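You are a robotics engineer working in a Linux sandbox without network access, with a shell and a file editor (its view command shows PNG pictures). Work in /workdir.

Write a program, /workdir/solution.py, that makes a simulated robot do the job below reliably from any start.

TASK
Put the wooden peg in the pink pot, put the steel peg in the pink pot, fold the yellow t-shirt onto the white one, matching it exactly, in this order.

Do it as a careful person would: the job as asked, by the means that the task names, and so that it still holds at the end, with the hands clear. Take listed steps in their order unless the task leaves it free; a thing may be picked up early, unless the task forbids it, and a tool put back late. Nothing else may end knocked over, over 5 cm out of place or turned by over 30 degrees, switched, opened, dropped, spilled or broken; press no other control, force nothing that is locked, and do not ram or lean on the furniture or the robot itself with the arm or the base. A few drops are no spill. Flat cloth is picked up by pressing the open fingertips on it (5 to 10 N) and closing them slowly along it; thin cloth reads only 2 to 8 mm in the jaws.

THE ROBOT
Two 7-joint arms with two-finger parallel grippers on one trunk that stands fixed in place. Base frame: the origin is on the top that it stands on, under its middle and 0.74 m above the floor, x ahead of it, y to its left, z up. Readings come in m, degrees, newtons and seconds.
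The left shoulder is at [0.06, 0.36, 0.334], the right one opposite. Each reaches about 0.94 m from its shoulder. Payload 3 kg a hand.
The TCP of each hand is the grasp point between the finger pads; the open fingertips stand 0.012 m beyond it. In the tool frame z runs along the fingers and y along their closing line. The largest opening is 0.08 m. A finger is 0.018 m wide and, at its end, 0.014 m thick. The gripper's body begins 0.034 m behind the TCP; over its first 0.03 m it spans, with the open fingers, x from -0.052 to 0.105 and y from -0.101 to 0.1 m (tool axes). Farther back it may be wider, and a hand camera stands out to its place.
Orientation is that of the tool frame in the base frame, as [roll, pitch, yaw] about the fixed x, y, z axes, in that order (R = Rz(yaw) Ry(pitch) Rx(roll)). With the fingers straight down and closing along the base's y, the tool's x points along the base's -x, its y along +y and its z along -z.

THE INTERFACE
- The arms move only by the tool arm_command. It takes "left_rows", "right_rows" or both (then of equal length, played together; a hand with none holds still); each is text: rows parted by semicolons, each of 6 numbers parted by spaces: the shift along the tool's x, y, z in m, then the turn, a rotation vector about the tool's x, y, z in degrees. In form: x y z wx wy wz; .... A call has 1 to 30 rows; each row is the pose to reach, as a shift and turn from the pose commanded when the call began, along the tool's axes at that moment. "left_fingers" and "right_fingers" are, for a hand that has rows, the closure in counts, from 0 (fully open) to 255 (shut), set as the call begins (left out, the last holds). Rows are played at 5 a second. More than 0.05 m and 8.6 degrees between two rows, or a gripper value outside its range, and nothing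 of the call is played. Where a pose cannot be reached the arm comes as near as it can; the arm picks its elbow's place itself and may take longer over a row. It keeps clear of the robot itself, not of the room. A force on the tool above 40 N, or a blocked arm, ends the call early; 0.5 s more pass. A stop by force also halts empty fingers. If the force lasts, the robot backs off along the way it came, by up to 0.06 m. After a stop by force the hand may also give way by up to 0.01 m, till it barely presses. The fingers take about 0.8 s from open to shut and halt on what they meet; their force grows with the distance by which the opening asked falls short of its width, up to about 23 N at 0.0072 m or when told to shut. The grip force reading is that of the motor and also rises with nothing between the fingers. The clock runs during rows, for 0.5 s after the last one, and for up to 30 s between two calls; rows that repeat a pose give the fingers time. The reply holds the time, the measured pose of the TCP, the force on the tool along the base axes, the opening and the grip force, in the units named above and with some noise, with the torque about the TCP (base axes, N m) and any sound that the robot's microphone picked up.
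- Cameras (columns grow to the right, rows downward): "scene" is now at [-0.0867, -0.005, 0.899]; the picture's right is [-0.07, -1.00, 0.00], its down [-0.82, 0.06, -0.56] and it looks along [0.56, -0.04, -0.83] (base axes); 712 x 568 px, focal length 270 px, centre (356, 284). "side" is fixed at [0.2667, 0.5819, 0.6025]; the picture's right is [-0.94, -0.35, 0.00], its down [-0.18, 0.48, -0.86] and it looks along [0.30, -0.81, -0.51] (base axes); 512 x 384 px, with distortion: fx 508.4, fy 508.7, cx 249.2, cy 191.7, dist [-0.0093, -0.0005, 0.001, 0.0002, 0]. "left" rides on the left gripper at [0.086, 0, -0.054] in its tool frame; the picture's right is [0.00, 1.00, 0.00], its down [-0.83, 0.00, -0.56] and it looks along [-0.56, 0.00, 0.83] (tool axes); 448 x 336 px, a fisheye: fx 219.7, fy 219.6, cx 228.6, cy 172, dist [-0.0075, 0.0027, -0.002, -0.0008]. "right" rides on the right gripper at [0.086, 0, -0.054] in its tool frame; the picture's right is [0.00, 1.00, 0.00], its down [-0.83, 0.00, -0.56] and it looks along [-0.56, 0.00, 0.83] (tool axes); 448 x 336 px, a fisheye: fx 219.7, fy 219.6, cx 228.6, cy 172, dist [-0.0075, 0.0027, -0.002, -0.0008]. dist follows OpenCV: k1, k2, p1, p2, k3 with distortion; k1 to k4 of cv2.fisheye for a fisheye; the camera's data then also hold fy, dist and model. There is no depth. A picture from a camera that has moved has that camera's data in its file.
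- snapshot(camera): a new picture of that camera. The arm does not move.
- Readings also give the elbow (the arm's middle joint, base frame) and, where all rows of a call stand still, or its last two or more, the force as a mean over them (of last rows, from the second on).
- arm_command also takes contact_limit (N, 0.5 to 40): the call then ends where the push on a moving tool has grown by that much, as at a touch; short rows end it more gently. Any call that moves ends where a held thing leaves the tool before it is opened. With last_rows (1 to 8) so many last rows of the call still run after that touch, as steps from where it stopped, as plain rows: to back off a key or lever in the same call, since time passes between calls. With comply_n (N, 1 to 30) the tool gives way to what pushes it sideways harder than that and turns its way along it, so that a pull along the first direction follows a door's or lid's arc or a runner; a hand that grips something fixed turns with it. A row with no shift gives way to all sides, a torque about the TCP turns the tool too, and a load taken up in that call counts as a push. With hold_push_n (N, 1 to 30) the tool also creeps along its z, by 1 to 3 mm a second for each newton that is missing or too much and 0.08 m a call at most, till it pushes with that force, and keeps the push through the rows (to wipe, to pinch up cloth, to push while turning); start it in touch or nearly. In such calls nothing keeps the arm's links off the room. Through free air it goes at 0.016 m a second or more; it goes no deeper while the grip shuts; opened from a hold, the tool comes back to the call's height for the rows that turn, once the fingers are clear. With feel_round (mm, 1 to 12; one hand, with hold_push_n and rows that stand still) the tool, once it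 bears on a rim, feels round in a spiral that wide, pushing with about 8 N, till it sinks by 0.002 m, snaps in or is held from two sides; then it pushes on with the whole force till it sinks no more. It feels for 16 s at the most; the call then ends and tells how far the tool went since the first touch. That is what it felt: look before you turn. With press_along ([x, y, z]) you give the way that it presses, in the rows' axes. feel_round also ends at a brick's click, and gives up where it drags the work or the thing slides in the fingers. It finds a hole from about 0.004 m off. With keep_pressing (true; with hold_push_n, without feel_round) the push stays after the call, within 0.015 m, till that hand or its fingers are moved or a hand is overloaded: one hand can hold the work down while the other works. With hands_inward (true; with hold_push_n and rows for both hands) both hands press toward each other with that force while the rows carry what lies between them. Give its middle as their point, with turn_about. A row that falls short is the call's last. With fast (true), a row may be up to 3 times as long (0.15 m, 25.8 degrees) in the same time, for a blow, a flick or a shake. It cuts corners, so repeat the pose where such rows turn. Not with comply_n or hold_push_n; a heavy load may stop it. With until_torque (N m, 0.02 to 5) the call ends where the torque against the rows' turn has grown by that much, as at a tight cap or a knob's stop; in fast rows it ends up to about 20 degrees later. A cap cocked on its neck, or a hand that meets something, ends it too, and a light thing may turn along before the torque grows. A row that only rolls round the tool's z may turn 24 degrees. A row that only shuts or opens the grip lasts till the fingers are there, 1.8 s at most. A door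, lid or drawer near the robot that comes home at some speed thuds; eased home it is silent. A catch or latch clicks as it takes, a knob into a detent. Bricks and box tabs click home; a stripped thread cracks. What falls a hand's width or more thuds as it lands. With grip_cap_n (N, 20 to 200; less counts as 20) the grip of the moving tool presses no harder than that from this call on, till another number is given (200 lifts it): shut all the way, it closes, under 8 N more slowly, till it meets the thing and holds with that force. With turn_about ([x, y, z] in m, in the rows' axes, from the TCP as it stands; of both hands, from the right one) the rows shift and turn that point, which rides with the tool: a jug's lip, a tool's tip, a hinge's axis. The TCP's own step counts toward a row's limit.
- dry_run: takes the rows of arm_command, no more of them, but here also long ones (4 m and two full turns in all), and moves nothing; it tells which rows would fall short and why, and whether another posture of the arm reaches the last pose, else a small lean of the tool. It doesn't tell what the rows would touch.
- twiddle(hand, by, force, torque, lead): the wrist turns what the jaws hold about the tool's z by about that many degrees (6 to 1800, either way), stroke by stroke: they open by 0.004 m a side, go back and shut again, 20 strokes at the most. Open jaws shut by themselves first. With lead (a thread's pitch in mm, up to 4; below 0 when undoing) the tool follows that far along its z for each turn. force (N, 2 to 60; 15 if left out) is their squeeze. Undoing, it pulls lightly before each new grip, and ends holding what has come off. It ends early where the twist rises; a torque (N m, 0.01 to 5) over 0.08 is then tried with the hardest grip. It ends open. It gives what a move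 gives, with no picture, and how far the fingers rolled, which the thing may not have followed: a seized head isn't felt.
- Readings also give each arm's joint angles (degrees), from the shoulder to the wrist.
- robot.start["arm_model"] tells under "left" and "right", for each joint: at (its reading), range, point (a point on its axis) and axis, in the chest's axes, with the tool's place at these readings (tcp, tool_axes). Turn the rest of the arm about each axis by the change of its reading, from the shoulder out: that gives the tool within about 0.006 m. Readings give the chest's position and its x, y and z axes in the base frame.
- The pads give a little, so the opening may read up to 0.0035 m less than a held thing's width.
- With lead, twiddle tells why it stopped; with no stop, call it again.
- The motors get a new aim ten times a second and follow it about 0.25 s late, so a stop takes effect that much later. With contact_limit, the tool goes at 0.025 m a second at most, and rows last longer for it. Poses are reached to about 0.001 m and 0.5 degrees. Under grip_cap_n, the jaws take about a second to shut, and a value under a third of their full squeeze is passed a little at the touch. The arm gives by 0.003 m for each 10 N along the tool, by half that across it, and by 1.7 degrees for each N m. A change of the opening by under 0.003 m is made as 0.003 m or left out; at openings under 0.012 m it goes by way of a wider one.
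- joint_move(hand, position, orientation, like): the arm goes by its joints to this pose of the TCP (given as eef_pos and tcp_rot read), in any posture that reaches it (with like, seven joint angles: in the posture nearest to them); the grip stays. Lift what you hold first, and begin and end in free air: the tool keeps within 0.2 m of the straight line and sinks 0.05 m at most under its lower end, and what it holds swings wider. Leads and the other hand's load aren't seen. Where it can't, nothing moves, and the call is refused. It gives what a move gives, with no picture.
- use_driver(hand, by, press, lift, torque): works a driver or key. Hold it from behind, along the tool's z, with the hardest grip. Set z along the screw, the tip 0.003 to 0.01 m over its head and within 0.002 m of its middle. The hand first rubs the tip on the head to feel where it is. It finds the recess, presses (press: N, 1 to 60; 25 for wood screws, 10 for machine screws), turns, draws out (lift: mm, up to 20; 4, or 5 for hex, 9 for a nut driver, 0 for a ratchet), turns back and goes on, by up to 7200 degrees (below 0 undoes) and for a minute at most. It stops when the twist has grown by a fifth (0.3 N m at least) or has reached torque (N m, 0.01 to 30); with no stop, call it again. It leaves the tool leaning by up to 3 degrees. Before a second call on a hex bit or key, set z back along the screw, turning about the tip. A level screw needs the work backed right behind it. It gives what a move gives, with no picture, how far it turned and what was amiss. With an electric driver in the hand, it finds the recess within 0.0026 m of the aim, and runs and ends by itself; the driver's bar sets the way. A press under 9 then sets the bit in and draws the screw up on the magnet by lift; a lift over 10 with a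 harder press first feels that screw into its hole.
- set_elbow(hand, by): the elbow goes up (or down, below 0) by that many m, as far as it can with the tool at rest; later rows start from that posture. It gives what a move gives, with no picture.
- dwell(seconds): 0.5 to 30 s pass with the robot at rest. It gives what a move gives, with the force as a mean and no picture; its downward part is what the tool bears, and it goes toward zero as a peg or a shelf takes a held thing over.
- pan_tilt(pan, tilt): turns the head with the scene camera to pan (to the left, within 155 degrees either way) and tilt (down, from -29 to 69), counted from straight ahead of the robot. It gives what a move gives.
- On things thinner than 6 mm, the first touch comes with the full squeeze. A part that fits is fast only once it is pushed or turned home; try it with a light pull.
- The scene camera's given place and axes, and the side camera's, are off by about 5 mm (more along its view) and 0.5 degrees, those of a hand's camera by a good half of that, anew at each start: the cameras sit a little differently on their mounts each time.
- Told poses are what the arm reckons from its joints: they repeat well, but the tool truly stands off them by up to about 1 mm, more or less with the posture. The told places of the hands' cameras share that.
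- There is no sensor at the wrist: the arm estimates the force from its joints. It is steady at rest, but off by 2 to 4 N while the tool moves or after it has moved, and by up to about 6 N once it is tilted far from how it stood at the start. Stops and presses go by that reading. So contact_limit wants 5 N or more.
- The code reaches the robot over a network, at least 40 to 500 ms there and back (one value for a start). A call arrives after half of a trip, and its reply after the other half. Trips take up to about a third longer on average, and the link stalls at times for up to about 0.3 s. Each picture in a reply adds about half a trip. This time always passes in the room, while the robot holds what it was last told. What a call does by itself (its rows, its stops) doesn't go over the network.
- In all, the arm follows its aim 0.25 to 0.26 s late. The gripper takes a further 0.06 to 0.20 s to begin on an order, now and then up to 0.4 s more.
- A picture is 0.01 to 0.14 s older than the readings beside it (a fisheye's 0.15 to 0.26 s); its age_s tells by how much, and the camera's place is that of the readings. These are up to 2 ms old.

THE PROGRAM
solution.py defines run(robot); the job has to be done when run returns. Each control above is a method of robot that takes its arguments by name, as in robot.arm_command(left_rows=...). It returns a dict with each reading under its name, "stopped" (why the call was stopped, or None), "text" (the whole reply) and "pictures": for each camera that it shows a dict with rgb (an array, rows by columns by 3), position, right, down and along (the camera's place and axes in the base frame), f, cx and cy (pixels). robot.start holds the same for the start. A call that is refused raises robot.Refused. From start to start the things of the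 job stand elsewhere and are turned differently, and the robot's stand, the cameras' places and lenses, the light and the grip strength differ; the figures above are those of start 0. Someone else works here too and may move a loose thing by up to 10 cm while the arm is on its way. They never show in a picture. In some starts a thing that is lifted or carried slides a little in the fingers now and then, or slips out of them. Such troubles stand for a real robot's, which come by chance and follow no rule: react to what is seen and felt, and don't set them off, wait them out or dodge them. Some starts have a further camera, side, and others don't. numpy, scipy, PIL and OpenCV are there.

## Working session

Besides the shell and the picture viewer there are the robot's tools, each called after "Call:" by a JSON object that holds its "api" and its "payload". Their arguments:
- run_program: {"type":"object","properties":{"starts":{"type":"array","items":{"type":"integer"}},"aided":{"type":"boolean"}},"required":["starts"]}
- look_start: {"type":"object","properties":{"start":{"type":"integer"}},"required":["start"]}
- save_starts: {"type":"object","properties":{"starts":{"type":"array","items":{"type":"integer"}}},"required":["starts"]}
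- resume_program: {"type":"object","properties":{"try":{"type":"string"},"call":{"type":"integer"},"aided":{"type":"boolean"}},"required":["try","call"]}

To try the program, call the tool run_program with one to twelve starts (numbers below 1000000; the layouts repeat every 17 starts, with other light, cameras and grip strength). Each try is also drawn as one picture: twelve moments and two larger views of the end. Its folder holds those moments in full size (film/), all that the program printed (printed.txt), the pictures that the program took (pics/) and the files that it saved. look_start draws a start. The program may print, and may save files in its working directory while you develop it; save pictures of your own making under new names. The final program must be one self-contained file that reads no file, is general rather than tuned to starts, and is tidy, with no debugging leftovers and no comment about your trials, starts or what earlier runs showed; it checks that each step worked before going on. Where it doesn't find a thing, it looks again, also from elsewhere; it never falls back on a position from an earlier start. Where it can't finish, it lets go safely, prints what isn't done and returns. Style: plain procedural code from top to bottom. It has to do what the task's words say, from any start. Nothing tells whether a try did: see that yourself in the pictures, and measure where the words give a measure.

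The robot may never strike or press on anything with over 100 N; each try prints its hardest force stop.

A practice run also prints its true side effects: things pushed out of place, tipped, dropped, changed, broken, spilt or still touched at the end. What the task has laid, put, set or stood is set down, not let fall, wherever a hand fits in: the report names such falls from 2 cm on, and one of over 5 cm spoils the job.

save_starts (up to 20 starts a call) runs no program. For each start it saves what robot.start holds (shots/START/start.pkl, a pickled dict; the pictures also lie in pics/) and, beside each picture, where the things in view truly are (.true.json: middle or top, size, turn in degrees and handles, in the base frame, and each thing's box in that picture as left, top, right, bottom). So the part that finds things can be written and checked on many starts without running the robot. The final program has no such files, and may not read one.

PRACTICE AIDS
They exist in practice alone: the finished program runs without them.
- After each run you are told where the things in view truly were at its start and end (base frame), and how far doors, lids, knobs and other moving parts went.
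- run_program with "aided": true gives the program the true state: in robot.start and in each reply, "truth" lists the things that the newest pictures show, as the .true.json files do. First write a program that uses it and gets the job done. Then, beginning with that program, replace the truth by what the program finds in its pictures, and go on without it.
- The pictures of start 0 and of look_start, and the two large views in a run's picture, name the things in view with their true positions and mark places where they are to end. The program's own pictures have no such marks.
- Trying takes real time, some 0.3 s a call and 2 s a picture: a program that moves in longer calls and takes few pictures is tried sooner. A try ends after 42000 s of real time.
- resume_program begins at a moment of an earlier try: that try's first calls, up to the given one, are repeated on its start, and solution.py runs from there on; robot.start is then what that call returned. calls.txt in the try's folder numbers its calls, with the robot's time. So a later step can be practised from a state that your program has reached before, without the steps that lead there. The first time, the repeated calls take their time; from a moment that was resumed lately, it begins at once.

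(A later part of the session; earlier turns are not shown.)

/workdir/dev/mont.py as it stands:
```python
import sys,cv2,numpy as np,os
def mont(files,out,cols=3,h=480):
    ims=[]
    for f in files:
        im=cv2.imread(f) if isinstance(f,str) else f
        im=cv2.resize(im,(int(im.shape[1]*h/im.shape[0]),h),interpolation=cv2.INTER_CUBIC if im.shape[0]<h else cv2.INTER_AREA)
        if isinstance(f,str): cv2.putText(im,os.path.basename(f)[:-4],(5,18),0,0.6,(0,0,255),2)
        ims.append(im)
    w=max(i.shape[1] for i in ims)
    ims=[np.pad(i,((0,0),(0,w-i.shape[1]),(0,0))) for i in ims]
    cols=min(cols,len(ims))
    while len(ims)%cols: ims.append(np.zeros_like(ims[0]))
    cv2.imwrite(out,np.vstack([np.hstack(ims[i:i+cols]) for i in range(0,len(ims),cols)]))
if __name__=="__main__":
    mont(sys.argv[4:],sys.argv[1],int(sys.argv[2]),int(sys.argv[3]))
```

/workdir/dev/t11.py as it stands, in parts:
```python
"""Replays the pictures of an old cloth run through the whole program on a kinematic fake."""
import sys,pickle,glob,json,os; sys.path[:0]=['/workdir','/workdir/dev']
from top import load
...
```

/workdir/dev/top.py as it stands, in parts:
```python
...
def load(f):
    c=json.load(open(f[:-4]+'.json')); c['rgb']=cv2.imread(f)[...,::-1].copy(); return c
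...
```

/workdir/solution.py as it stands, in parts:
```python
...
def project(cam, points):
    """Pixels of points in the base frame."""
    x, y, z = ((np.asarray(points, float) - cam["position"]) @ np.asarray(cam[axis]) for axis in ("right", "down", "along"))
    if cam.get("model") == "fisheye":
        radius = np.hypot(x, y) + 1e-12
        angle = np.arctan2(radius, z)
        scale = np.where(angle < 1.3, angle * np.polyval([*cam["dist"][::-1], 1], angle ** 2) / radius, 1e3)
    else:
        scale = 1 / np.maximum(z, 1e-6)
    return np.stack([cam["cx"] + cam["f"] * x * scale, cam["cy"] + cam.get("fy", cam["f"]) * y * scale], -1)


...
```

Call:
{"api": "run_program", "payload": {"starts": [134,136,137,139,127,133], "aided": true}}

```text
start 134: the program ran to its end; ended at 485 s after 224 calls; force stops 4, the hardest at 59 N; side effects: steel peg was let fall 3 cm into its place; picture: runs/015_start134/film.png
truly, at the start (base frame, m): wooden peg middle [0.219, -0.171, 0.008], turned 38.0 degrees; pink pot middle [0.083, -0.096, 0.025], turned 38.0 degrees; steel peg middle [0.151, -0.259, 0.008], turned 45.0 degrees; yellow t-shirt middle [0.338, 0.102, 0.032], its own corners (two of the hem, then the upper outer ends) [[0.397, 0.049, 0.001], [0.34, 0.094, 0.001], [0.372, 0.206, 0.001], [0.322, 0.009, 0.001]], the middle of its top edge [0.294, 0.177, 0.005], 20% lying open; folded white t-shirt middle [0.636, 0.349, 0.031], turned 46.0 degrees; folded blue t-shirt middle [0.634, 0.346, 0.01], turned 44.0 degrees
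truly, at the end (base frame, m): wooden peg middle [0.079, -0.08, 0.012], turned -36.0 degrees; pink pot middle [0.077, -0.088, 0.025], turned 39.0 degrees; steel peg middle [0.072, -0.1, 0.012], turned -31.0 degrees; yellow t-shirt middle [0.183, 0.124, 0.034], its own corners (two of the hem, then the upper outer ends) [[0.212, 0.087, 0.001], [0.273, 0.089, 0.037], [0.182, 0.212, 0.012], [0.084, 0.078, 0.01]], the middle of its top edge [0.232, 0.179, 0.01], 16% lying open; folded white t-shirt middle [0.636, 0.349, 0.031], turned 46.0 degrees; folded blue t-shirt middle [0.634, 0.346, 0.01], turned 44.0 degrees; blue washing trug middle [0.457, 0.617, 0.043], turned -45.0 degrees
Stopped: the shirt could not be laid flat
Not done: fold the yellow shirt; match it to the white one

start 136: the program ran to its end; ended at 454 s after 198 calls; force stops 1, the hardest at 54 N; side effects: none; picture: runs/015_start136/film.png
truly, at the start (base frame, m): wooden peg middle [0.642, -0.232, 0.008], turned 88.0 degrees; pink pot middle [0.456, -0.303, 0.025], turned -18.0 degrees; steel peg middle [0.62, -0.354, 0.008], turned 94.0 degrees; yellow t-shirt middle [0.523, 0.079, 0.032], its own corners (two of the hem, then the upper outer ends) [[0.444, 0.075, 0.001], [0.516, 0.083, 0.001], [0.572, -0.019, 0.001], [0.468, 0.156, 0.001]], the middle of its top edge [0.607, 0.057, 0.005], 20% lying open
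truly, at the end (base frame, m): wooden peg middle [0.458, -0.303, 0.012], turned 89.0 degrees; pink pot middle [0.456, -0.303, 0.025], turned -18.0 degrees; steel peg middle [0.451, -0.302, 0.028], turned 179.0 degrees; yellow t-shirt middle [0.578, 0.433, 0.049], its own corners (two of the hem, then the upper outer ends) [[0.499, 0.344, 0.005], [0.554, 0.543, 0.051], [0.58, 0.544, 0.066], [0.486, 0.394, 0.051]], the middle of its top edge [0.461, 0.479, 0.027], 33% lying open; folded white t-shirt middle [0.582, 0.457, 0.031], turned 82.0 degrees; folded blue t-shirt middle [0.574, 0.46, 0.01], turned 82.0 degrees; blue washing trug middle [0.297, 0.526, 0.043], turned 1.0 degrees
Stopped: the shirt does not lie squarely on the pile
Not done: match it to the white one

start 137: the program ran to its end; ended at 357 s after 160 calls; force stops 0; side effects: none; picture: runs/015_start137/film.png
truly, at the start (base frame, m): wooden peg middle [0.646, -0.149, 0.008], turned -71.0 degrees; pink pot middle [0.513, -0.149, 0.025], turned -68.0 degrees; steel peg middle [0.614, -0.293, 0.008], turned 85.0 degrees; yellow t-shirt middle [0.523, 0.179, 0.032], its own corners (two of the hem, then the upper outer ends) [[0.444, 0.175, 0.001], [0.516, 0.183, 0.001], [0.572, 0.081, 0.001], [0.468, 0.256, 0.001]], the middle of its top edge [0.607, 0.157, 0.005], 20% lying open
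truly, at the end (base frame, m): wooden peg middle [0.514, -0.15, 0.012], turned -71.0 degrees; pink pot middle [0.513, -0.149, 0.025], turned -68.0 degrees; steel peg middle [0.518, -0.146, 0.028], turned 17.0 degrees; yellow t-shirt middle [0.562, 0.551, 0.053], its own corners (two of the hem, then the upper outer ends) [[0.485, 0.469, 0.039], [0.529, 0.64, 0.045], [0.517, 0.664, 0.042], [0.554, 0.542, 0.061]], the middle of its top edge [0.419, 0.542, 0.037], 34% lying open; folded white t-shirt middle [0.545, 0.56, 0.031], turned 84.0 degrees; folded blue t-shirt middle [0.546, 0.562, 0.01], turned 83.0 degrees; blue washing trug middle [0.229, 0.571, 0.043], turned -5.0 degrees
Done.

start 139: the program ran to its end; ended at 248 s after 116 calls; force stops 0; side effects: none; picture: runs/015_start139/film.png
truly, at the start (base frame, m): wooden peg middle [0.613, -0.123, 0.008], turned -54.0 degrees; pink pot middle [0.47, -0.215, 0.025], turned -54.0 degrees; steel peg middle [0.607, -0.271, 0.008], turned 59.0 degrees; yellow t-shirt middle [0.517, 0.161, 0.032], its own corners (two of the hem, then the upper outer ends) [[0.596, 0.165, 0.001], [0.524, 0.157, 0.001], [0.468, 0.259, 0.001], [0.572, 0.084, 0.001]], the middle of its top edge [0.433, 0.183, 0.005], 20% lying open
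truly, at the end (base frame, m): wooden peg middle [0.468, -0.219, 0.012], turned -53.0 degrees; pink pot middle [0.47, -0.215, 0.025], turned -54.0 degrees; steel peg middle [0.47, -0.214, 0.028], turned 37.0 degrees; yellow t-shirt middle [0.548, 0.53, 0.054], its own corners (two of the hem, then the upper outer ends) [[0.47, 0.488, 0.046], [0.486, 0.603, 0.048], [0.513, 0.6, 0.056], [0.509, 0.476, 0.058]], the middle of its top edge [0.423, 0.547, 0.037], 30% lying open; folded white t-shirt middle [0.542, 0.538, 0.031], turned 84.0 degrees; folded blue t-shirt middle [0.543, 0.54, 0.01], turned 83.0 degrees
Done.

start 127: the program ran to its end; ended at 343 s after 140 calls; force stops 0; side effects: none; picture: runs/015_start127/film.png
truly, at the start (base frame, m): wooden peg middle [0.616, -0.16, 0.008], turned 155.0 degrees; pink pot middle [0.473, -0.251, 0.025], turned -40.0 degrees; steel peg middle [0.654, -0.275, 0.008], turned 90.0 degrees; yellow t-shirt middle [0.517, 0.161, 0.032], its own corners (two of the hem, then the upper outer ends) [[0.596, 0.165, 0.001], [0.524, 0.157, 0.001], [0.468, 0.259, 0.001], [0.572, 0.084, 0.001]], the middle of its top edge [0.433, 0.183, 0.005], 20% lying open; folded white t-shirt middle [0.552, 0.528, 0.031], turned 96.0 degrees; folded blue t-shirt middle [0.552, 0.521, 0.01], turned 93.0 degrees
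truly, at the end (base frame, m): wooden peg middle [0.472, -0.249, 0.012], turned 156.0 degrees; pink pot middle [0.473, -0.251, 0.025], turned -40.0 degrees; steel peg middle [0.475, -0.256, 0.028], turned -113.0 degrees; yellow t-shirt middle [0.419, 0.144, 0.031], its own corners (two of the hem, then the upper outer ends) [[0.46, 0.104, 0.006], [0.478, 0.291, 0.004], [0.369, 0.212, 0.008], [0.426, 0.083, 0.03]], the middle of its top edge [0.393, 0.113, 0.002], 23% lying open; folded white t-shirt middle [0.552, 0.528, 0.031], turned 94.0 degrees; folded blue t-shirt middle [0.551, 0.523, 0.01], turned 93.0 degrees
Stopped: the shirt does not lie squarely on the pile
Not done: match it to the white one; push the pile back to its place

start 133: the program ran to its end; ended at 477 s after 196 calls; force stops 1, the hardest at 55 N; side effects: none; picture: runs/015_start133/film.png
truly, at the start (base frame, m): wooden peg middle [0.645, -0.158, 0.008], turned -138.0 degrees; pink pot middle [0.521, -0.227, 0.025], turned -119.0 degrees; steel peg middle [0.647, -0.284, 0.008], turned 120.0 degrees; yellow t-shirt middle [0.517, 0.161, 0.032], its own corners (two of the hem, then the upper outer ends) [[0.596, 0.165, 0.001], [0.524, 0.157, 0.001], [0.468, 0.259, 0.001], [0.572, 0.084, 0.001]], the middle of its top edge [0.433, 0.183, 0.005], 20% lying open; folded white t-shirt middle [0.552, 0.493, 0.031], turned 95.0 degrees; folded blue t-shirt middle [0.551, 0.487, 0.01], turned 93.0 degrees
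truly, at the end (base frame, m): wooden peg middle [0.526, -0.23, 0.012], turned -139.0 degrees; pink pot middle [0.521, -0.227, 0.025], turned -119.0 degrees; steel peg middle [0.522, -0.224, 0.028], turned 133.0 degrees; yellow t-shirt middle [0.403, 0.125, 0.009], its own corners (two of the hem, then the upper outer ends) [[0.612, -0.042, 0.008], [0.362, -0.043, 0.002], [0.278, 0.191, 0.033], [0.578, 0.266, 0.003]], the middle of its top edge [0.327, 0.252, 0.002], 72% lying open; folded white t-shirt middle [0.552, 0.493, 0.031], turned 95.0 degrees; folded blue t-shirt middle [0.551, 0.487, 0.01], turned 93.0 degrees
Stopped: the shirt could not be laid flat
Not done: fold the yellow shirt; match it to the white one
```

```bash
cd /workdir && cat > dev/lg.py <<'EOF'
"""Short form of a run's log: lg.py RUN [from-text] [width]"""
import sys,re
t=open(f'/workdir/runs/{sys.argv[1]}/log.txt').read()
t=t[t.rindex('in pot?'):].split('\n',1)[1] if len(sys.argv)<3 or sys.argv[2]=='-' else t[t.index(sys.argv[2]):]
w=int(sys.argv[3]) if len(sys.argv)>3 else 150
for l in t.split('\n'):
    if l.startswith(('[see]','[pressed]','  File','    ')): continue
    l=re.sub(r' real=\d+','',l); l=re.sub(r'\{centre:.*own_corners.*','',l); l=re.sub(r'F\[\S+ \S+ (\S+)\]',r'F\1',l); l=l.replace('0.','.').replace(' -0 ',' 0 ').replace(' -0 ',' 0 ').replace(' 0 0 F',' F')
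    print(l[:w])
EOF
cat > dev/sq.py <<'EOF'
"""Top views of the looks of a run: sq.py OUT COLS RUN[:first[:last]] ..."""
import sys,glob,pickle,os; sys.path[:0]=['/workdir','/workdir/dev']
os.chdir('/workdir')
from solution import *
from mont import mont
ims=[]; N=int(sys.argv[2])
for a in sys.argv[3:]:
    r,lo,hi=(a.split(':')+['',''])[:3]
    for f in sorted(glob.glob(f'runs/{r}/shot*.pkl')):
        n=int(os.path.basename(f)[4:7]); c=pickle.load(open(f,'rb'))['cam']
        if n<int(lo or 3) or n>int(hi or 999) or c.get('model')!='fisheye' or c['position'][2]<0.33: continue
        p=np.array(c['position']); w=min(0.33,p[2]*0.5+0.02); z=0.05 if p[1]>0.4 else 0.005
        g=np.linspace(w,-w,330); P3=np.dstack([*np.meshgrid(p[0]+g,p[1]+g,indexing='ij'),np.full((330,330),z)])
        u,v=cv2.split(project(c,P3).astype(np.float32)); im=cv2.remap(c['rgb'],u,v,cv2.INTER_CUBIC)[...,::-1].copy()
        cv2.putText(im,'%s #%d'%(r.split('start')[1],n),(4,16),0,0.55,(0,0,255),2); ims.append(im)
mont(ims,sys.argv[1],N,min(330,1980//N))
EOF
python3 dev/sq.py v/m.png 9 015_start133 015_start137 015_start139 015_start127; python3 dev/lg.py 015_start133 | head -60
```

```text
#12see: area .0282 print .0000 
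   hem score .686 length .121 [.534 .199] -131 None
   place [.640 .150] -10 cost .0029
[shut] t=74.0 | l .470 .251 .015 -59 F7.4 w.0051 | r .572 .085 .017 121 0 -1 F9.1 w.0049
[carried] t=8.1 | l .675 .351 .035 -100 F-1.0 w.0049 | r .604 -.050 .035 80 F-.1 w.0046
#13see: area .0752 print .0000 
   hem score .969 length .243 [.442 .207] -30 spread
   place [.280 -.080] 33 cost .0069
[shut] t=93.2 | l .486 .311 .015 -105 F7.6 w.0024 | r .419 .059 .015 75 F8.8 w.0016
[carried] t=97.3 | l .556 .266 .480 -57 0 10 F.4 w.0022 | r .708 .032 .480 123 -1 -29 F-.2 w.0016
#14   print pixels 65
[carried] t=101.7 | l .204 .038 .025 -57 F-.1 w.0022 | r .357 -.197 .025 123 0 2 F-1.1 w.0016
#15see: area .1344 print .0000 
   hem score 1.001 length .404 [.278 -.104] 46 flat
   side 1 [.041 .136] [.339 .163]
[shut] t=116.0 | l .413 .239 .015 -134 F21.8 w.0024 | r .223 .009 .015 46 F6.8 w.0038
[carried] t=119.1 | l .484 .168 .024 -134 F.1 w.0024 | r .267 -.036 .024 46 F1.3 w.0038
#16see: area .1143 print .0000 
   side 1 [.028 .091] [.339 .112]
   side -1 [-.015 .144] [.339 .209]
   resync left [.000 -.000 .0040 .149 -.100 -.100] stopped in row 4 (right hand): the force on the tool passed its limit at 55 N (the readings are fro
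   resync right [.000 .0010 .0040 -.151 .100 .100] stopped in row 4 (right hand): the force on the tool passed its limit at 55 N (the readings are fro
[shut] t=134.5 | l .652 .003 .015 -134 F.9 w.0030 | r .359 -.203 .015 46 F3.7 w.0000
[shut] t=139.8 | l .652 .003 .015 -134 F1.0 w.0030 | r .352 -.197 .015 46 F9.5 w.0024
[carried] t=142.2 | l .513 .139 .024 -134 F1.7 w.0030 | r .310 -.156 .024 45 -6 1 F.5 w.0024
#17see: area .0803 print .0000 
   side -1 [-.014 .096] [.339 .096]
[shut] t=155.9 | l .253 -.042 .018 -44 F9.4 w.0000 | r .323 -.163 .018 136 F7.2 w.0019
[shut] t=162.1 | l .260 -.035 .018 -44 F1.3 w.0000 | r .323 -.163 .018 136 F7.1 w.0019
[shut] t=168.3 | l .268 -.027 .018 -44 F8.6 w.0000 | r .323 -.163 .018 136 F7.2 w.0019
#18see: area .0723 print .0000 
   packet [.424 .042] 51 [.409 .188] fill .938 False
   resync left [.010 .0020 .009 -1.951 -1.000 .100] None [left hand out of reach, approached as far as the arm can: row 8 (row 8: the arm would meet t
   resync left [.008 .0020 .007 -1.551 -.600 -.200] None [left hand out of reach, approached as far as the arm can: row 1 (row 1: the arm would meet t
   resync left [.008 .0020 .007 -1.551 -.600 -.200] None [left hand out of reach, approached as far as the arm can: row 1 (row 1: the arm would meet t
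#19see: area .0727 print .0000 
   packet [.424 .043] 51 [.410 .189] fill .938 False
#20see: area .0754 print .0000 
   hem score .740 length .202 [.446 -.059] 100 None
   place [.640 .060] -5 cost .0063
[shut] t=199.8 | l .489 .227 .015 -113 F6.4 w.0051 | r .331 -.149 .015 68 F5.0 w.0051
[carried] t=205.9 | l .658 .263 .036 -95 F1.0 w.0051 | r .622 -.143 .035 85 F-1.2 w.0051
#21see: area .0684 print .0000 
   hem score .777 length .243 [.523 .227] -70 spread
   place [.660 .080] 0 cost .0033
[shut] t=224.6 | l .580 .259 .017 -80 F8.3 w.0032 | r .650 -.146 .016 100 F9.1 w.0046
[carried] t=231.3 | l .661 .284 .036 -90 F-1.4 w.0030 | r .660 -.125 .035 90 F-.4 w.0043
#22see: area .0606 print .0000 
   hem score .854 length .328 [.562 .241] -76 spread
   place [.280 -.080] 33 cost .0069
[shut] t=245.4 | l .647 .312 .017 -132 F7.7 w.0024 | r .462 .109 .015 48 F6.1 w.0024
[carried] t=249.8 | l .556 .266 .481 -57 0 10 F-.2 w.0024 | r .709 .032 .480 123 -1 -29 F1.1 w.0024
#23   print pixels 0
   place [.450 -.040] 95 cost .0030
[carried] t=26.2 | l .592 -.027 .024 -175 F.2 w.0024 | r .309 -.052 .024 5 F.2 w.0024
#24see: area .0941 print .0000 
   hem score .957 length .325 [.488 .256] -115 aside
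   place [.280 -.080] 33 cost .0069
[shut] t=276.7 | l .574 .234 .016 -184 F5.4 w.0046 | r .282 .251 .015 -3 F5.9 w.0038
[carried] t=283.2 | l .556 .265 .481 -57 0 10 F-1.4 w.0043 | r .709 .032 .480 123 -1 -29 F-.7 w.0035
```

View /workdir/v/m.png

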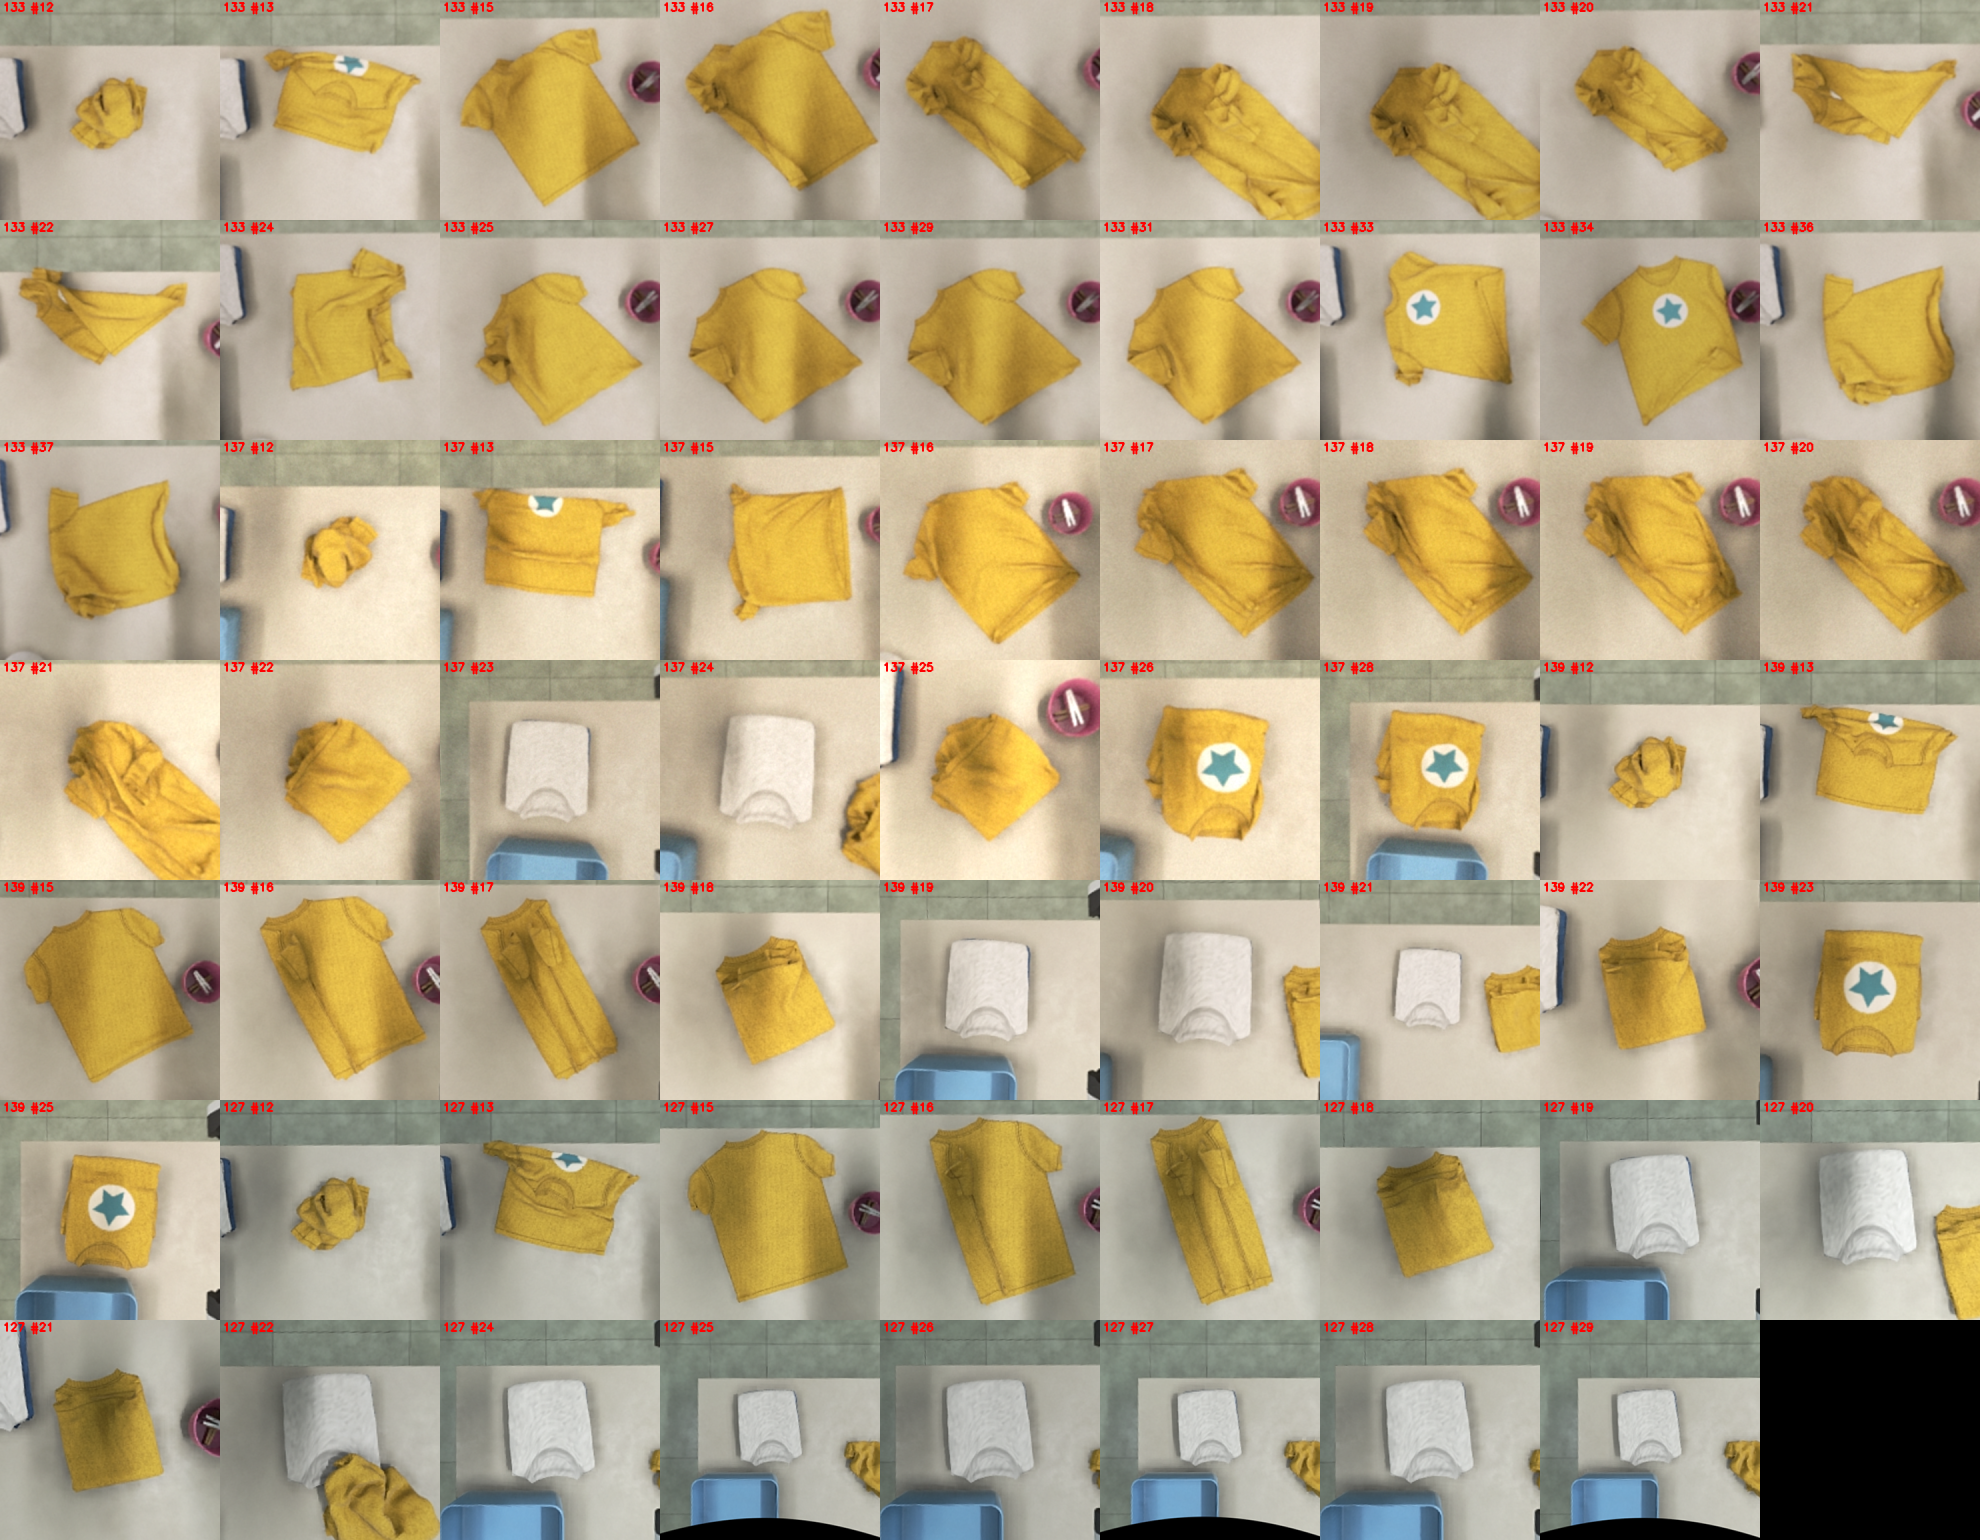

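```bash
cd /workdir; ls; ls dev; wc -l dev/*.py; cat dev/a_base.py
```

```text
dev
pics
runs
shots
solution.py
start0
v
a_base.py
act.py
b_see.py
base.py
build.py
c_plan.py
cam.py
d_pegs.py
e1.py
e2.py
e3.py
e4.py
e5.py
e6.py
e7.py
e8.py
e_shirt.py
fake.py
fake2.py
lg.py
mk.sh
mont.py
mot.py
see.py
see2.py
seq.py
sq.py
t1.py
t10.py
t11.py
t2.py
t3.py
t4.py
t5.py
t6.py
t7.py
t8.py
t9.py
top.py
z_debug.py
   247 dev/a_base.py
   172 dev/act.py
   237 dev/b_see.py
   150 dev/base.py
    10 dev/build.py
   116 dev/c_plan.py
    35 dev/cam.py
   102 dev/d_pegs.py
    20 dev/e1.py
    63 dev/e2.py
    49 dev/e3.py
   173 dev/e4.py
   164 dev/e5.py
   119 dev/e6.py
   146 dev/e7.py
    90 dev/e8.py
   372 dev/e_shirt.py
    44 dev/fake.py
    22 dev/fake2.py
     9 dev/lg.py
    15 dev/mont.py
   150 dev/mot.py
    85 dev/see.py
   119 dev/see2.py
    15 dev/seq.py
    16 dev/sq.py
     9 dev/t1.py
    23 dev/t10.py
    22 dev/t11.py
    10 dev/t2.py
    23 dev/t3.py
    15 dev/t4.py
    18 dev/t5.py
    14 dev/t6.py
    35 dev/t7.py
    30 dev/t8.py
    29 dev/t9.py
    25 dev/top.py
    52 dev/z_debug.py
  3045 total
"""Puts two pegs in a pot, then folds a t-shirt and lays it on a pile of folded ones.

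A hand's pose is [x, y, z, yaw, pitch, roll] in the base frame: fingers down, closing along yaw + 90,
the fingertips leaning toward yaw by pitch and to its left by roll. Lengths are in m, angles in degrees.
"""
import cv2
import numpy as np
from scipy import ndimage
from scipy.spatial.transform import Rotation

HANDS = ("left", "right")
SIDE = {"left": 1, "right": -1}
SHOULDER = {"left": np.array([0.06, 0.36]), "right": np.array([0.06, -0.36])}
MAST = np.zeros(2)
CAMERA = np.array([0.086, 0, -0.054])
WRIST = 0.21
TIP = 0.012

POT_RADIUS, POT_TOP = 0.055, 0.051
PEG_SIZE = np.array([0.072, 0.017, 0.016])
PILE_SIZE, PILE_TOP = np.array([0.229, 0.189]), 0.042
SHIRT_LENGTH, SHIRT_WIDTH, SLEEVE_SPAN = 0.425, 0.312, 0.452
HEM_GRIP = 0.141
PACKET_GRIP = 0.068

CELL = 0.002
GRID = np.stack(np.meshgrid(np.arange(-0.2, 1.0, CELL), np.arange(-0.9, 1.0, CELL), indexing="ij"), -1)

S = {}


# ---------------------------------------------------------------- geometry

def other(hand):
    return HANDS[1 - HANDS.index(hand)]


def unit(angle):
    return np.array([np.cos(np.radians(angle)), np.sin(np.radians(angle))])


def heading(vector):
    return np.degrees(np.arctan2(vector[1], vector[0]))


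def wrap(angle, period=360.0):
    return (angle + period / 2) % period - period / 2


def distance(a, b):
    return np.linalg.norm(np.asarray(a)[..., :2] - np.asarray(b)[..., :2], axis=-1)


def local(points, origin, angle):
    """Points as (along, to the left of) a heading."""
    return (points - origin) @ np.array([unit(angle), unit(angle + 90)]).T


def placed(points, origin, angle):
    return origin + np.asarray(points, float) @ np.array([unit(angle), unit(angle + 90)])


def mirrored(points):
    return [(s, side * t) for s, t in points for side in (1, -1)]


def span(points, axis, at, half=0.006):
    """Least and greatest of one coordinate, among the points whose other one is nearest to a value."""
    off = np.abs(points[:, 1 - axis] - at)
    values = points[off < off.min() + half, axis]
    return np.array([values.min(), values.max()])


def box_of(points, angle, search):
    """The tightest rectangle near a heading: middle, heading, [length, width]."""
    boxes = [(a, *np.percentile(local(points, 0, a), [1.5, 98.5], axis=0)) for a in angle + np.arange(-search, search + 1.0)]
    angle, low, high = min(boxes, key=lambda box: np.prod(box[2] - box[1]))
    return placed((low + high) / 2, 0, angle), angle, (high - low) / 0.97


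def axes(pose):
    return Rotation.from_euler("ZYX", [pose[3], -pose[4], pose[5]], degrees=True).as_matrix() @ np.diag([-1.0, 1.0, -1.0])


def lean(yaw, toward, angle):
    """Pitch and roll that lean the fingertips toward a heading."""
    return angle * unit(toward - yaw)


def eased(hand, pose):
    """The pose, leaned so that the wrist is neither too near its shoulder nor too far from it."""
    pose = np.array(pose, float)
    wrist = distance(pose[:3] - WRIST * axes(pose)[:, 2], SHOULDER[hand])
    excess = wrist - np.clip(wrist, 0.345, 0.76 - max(0, pose[2] - 0.15) ** 2)
    pose[4:] += lean(pose[3], heading(pose[:2] - SHOULDER[hand]), np.degrees(np.arcsin(np.clip(excess / WRIST, -0.45, 0.6))))
    return pose


def wound(hand, yaw, place):
    """The yaw plus the whole turns that bring the last joint nearest to the middle of its range."""
    middle = heading(place[:2] - SHOULDER[hand]) - SIDE[hand] * 45
    return middle + wrap(yaw - middle)


def twist_cost(hand, yaw, place):
    """By how much the last joint would pass the safe part of its range."""
    return max(0, abs(yaw - heading(place[:2] - SHOULDER[hand]) + SIDE[hand] * 45) - 143)


def pair(middle, across, half, z, tilt=0):
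    """Both hands side by side, cameras outward; across is the heading from the right hand to the left."""
    yaws = {"left": across - 180, "right": across}
    return {h: eased(h, [*(middle + SIDE[h] * half * unit(across)), z, yaws[h], *lean(yaws[h], across - 90, tilt)]) for h in HANDS}


def camera_pose(hand, place, height, yaw):
    """The pose, at about that yaw, in which the hand's camera looks down on a place with the wrist clear of the robot."""
    def crowding(turn):
        wrist = place + 0.135 * unit(yaw + turn)
        return max(0, 0.26 - distance(wrist, SHOULDER[other(hand)]), 0.22 - distance(wrist, MAST)) + 1e-4 * abs(turn)

    pose = np.array([*place, height, wound(hand, yaw + min(range(-180, 180, 15), key=crowding), place), -21, 0])
    pose[:3] -= axes(pose) @ CAMERA
    return eased(hand, pose)


# ---------------------------------------------------------------- moving

def measured(hand):
    reply = S["reply"]
    turn = Rotation.from_euler("xyz", reply[hand + "_tcp_rot"], degrees=True).as_matrix() @ np.diag([-1.0, 1.0, -1.0])
    yaw, pitch, roll = Rotation.from_matrix(turn).as_euler("ZYX", degrees=True)
    place = np.array(reply[hand + "_eef_pos"], float)
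    near = heading(place[:2] - SHOULDER[hand]) + SIDE[hand] * reply[hand + "_joint angles"][6]
    return np.array([*place, near + wrap(yaw - near), -pitch, roll])


def jaws(hand):
    return S["reply"][hand + "_gripper_width"]


def note(reply):
    """Keeps the reply; a hand that stopped or fell short goes on from where it is."""
    S["reply"] = reply
    for hand in HANDS:
        now = measured(hand)
        off = np.abs(now - S["aim"][hand])
        slack = 3 if now[2] < 0.09 else 1
        if reply.get("stopped") and hand in S["moving"] or off[:3].max() > 0.004 * slack or off[3:].max() > 1.8 * slack:
            say("   resync", hand, (now - S["aim"][hand]).round(3), reply.get("stopped"), remarks(reply))
            S["aim"][hand] = now


def between(hand, a, b, part, swing):
    """The pose part of the way from a to b; with swing, on an arc about the shoulder."""
    pose = a + (b - a) * part
    if swing:
        first, last = heading(a[:2] - SHOULDER[hand]), heading(b[:2] - SHOULDER[hand])
        radius = distance(a, SHOULDER[hand]) * (1 - part) + distance(b, SHOULDER[hand]) * part
        pose[:2] = SHOULDER[hand] + unit(first + part * wrap(last - first)) * radius
    return pose


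def rows_to(legs, speed=0.22, after=None, swing=False):
    """Rows of poses, five a second, through the legs; rows and legs are lists of {hand: pose}."""
    rows = list(after or [])
    for leg in legs:
        start = rows[-1] if rows else S["aim"]
        at = lambda part: {h: between(h, start[h], np.array(leg[h], float), part, swing) for h in leg}
        steps = 10 * np.diff([list(at(part).values()) for part in np.linspace(0, 1, 11)], axis=0)
        seconds = max(0.2, np.linalg.norm(steps[..., :3], axis=-1).max() / speed, np.linalg.norm(steps[..., 3:], axis=-1).max() / 38)
        count = int(np.ceil(seconds * 5 - 1e-6))
        rows += [at(k / count) for k in range(1, count + 1)]
    return rows


def rows_in_place(hands, count, shift=None):
    """Rows that give the jaws time, with a small shift in the first two."""
    return [{h: S["aim"][h] + [*(shift[h] * min(1, k / 2) if shift else np.zeros(3)), 0, 0, 0] + [0, 0, 0.0003 * (1 - k % 2), 0, 0, 0] for h in hands}
            for k in range(1, count + 1)]


def play(rows, opening=None, **options):
    """Plays rows in as few calls as may be. False if the robot stopped them."""
    S["moving"] = list(rows[0])
    while rows:
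        count = min(30, len(rows))
        while count > 1 and any(abs(row[h][3] - S["aim"][h][3]) > 165 for row in rows[:count] for h in row):
            count -= 1
        arguments = dict(options)
        for hand in rows[0]:
            origin, back = S["aim"][hand], axes(S["aim"][hand]).T
            steps = [(*back @ (row[hand] - origin)[:3], *Rotation.from_matrix(back @ axes(row[hand])).as_rotvec(degrees=True)) for row in rows[:count]]
            arguments[hand + "_rows"] = "; ".join("%.5f %.5f %.5f %.3f %.3f %.3f" % step for step in steps)
            if opening is not None:
                arguments[hand + "_fingers"] = int(round(255 * (1 - opening / 0.08)))
        reply = S["robot"].arm_command(**arguments)
        end = rows[count - 1]
        S["aim"].update(end)
        note(reply)
        if reply["stopped"]:
            return False
        rows = rows[count:]
        if rows and any(S["aim"][h] is not end[h] for h in end):
            rows = rows_to(rows[:1]) + rows[1:]
    return True


def move(legs, opening=None, speed=0.22, **options):
    return play(rows_to(legs, speed), opening, **options)


def shifted(hands, shift, up):
    return {h: S["aim"][h] + [*shift, up, 0, 0, 0] for h in hands}


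def arrived(goals):
    return all(np.linalg.norm(measured(h)[:3] - pose[:3]) < 0.01 for h, pose in goals.items())


def travel(goals, opening=None):
    """Through free air; arms that are in each other's way go one after the other."""
    goals = {h: np.array(pose, float) for h, pose in goals.items()}
    play(rows_to([goals], swing=True), opening)
    for hand in ("right", "left", "right", "left"):
        if hand in goals and not arrived({hand: goals[hand]}):
            play(rows_to([{hand: goals[hand]}], swing=True), opening)
    return arrived(goals)


def parked(hand, work=None):
    """A pose ahead of the hand's shoulder, or farther out if the other hand works near that shoulder."""
    outward = 25 if work is not None and distance(work, SHOULDER[hand]) < 0.32 else -5
    return np.array([*SHOULDER[hand] + 0.42 * unit(SIDE[hand] * outward), 0.3, S["aim"][hand][3], 0, 0])


def snap(camera):
    return keep(camera, S["robot"].snapshot(camera=camera))["pictures"][camera]


def look(hand, place, height, yaw):
    """A picture from over a place, with the other arm out of the way."""
    if distance(S["aim"]["left"], S["aim"]["right"]) < 0.2:
        travel({other(hand): parked(other(hand), place)})
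    travel({hand: camera_pose(hand, place, height, yaw), other(hand): parked(other(hand), place)}, 0.08)
    S["last look"] = snap(hand)
    return S["last look"]
```

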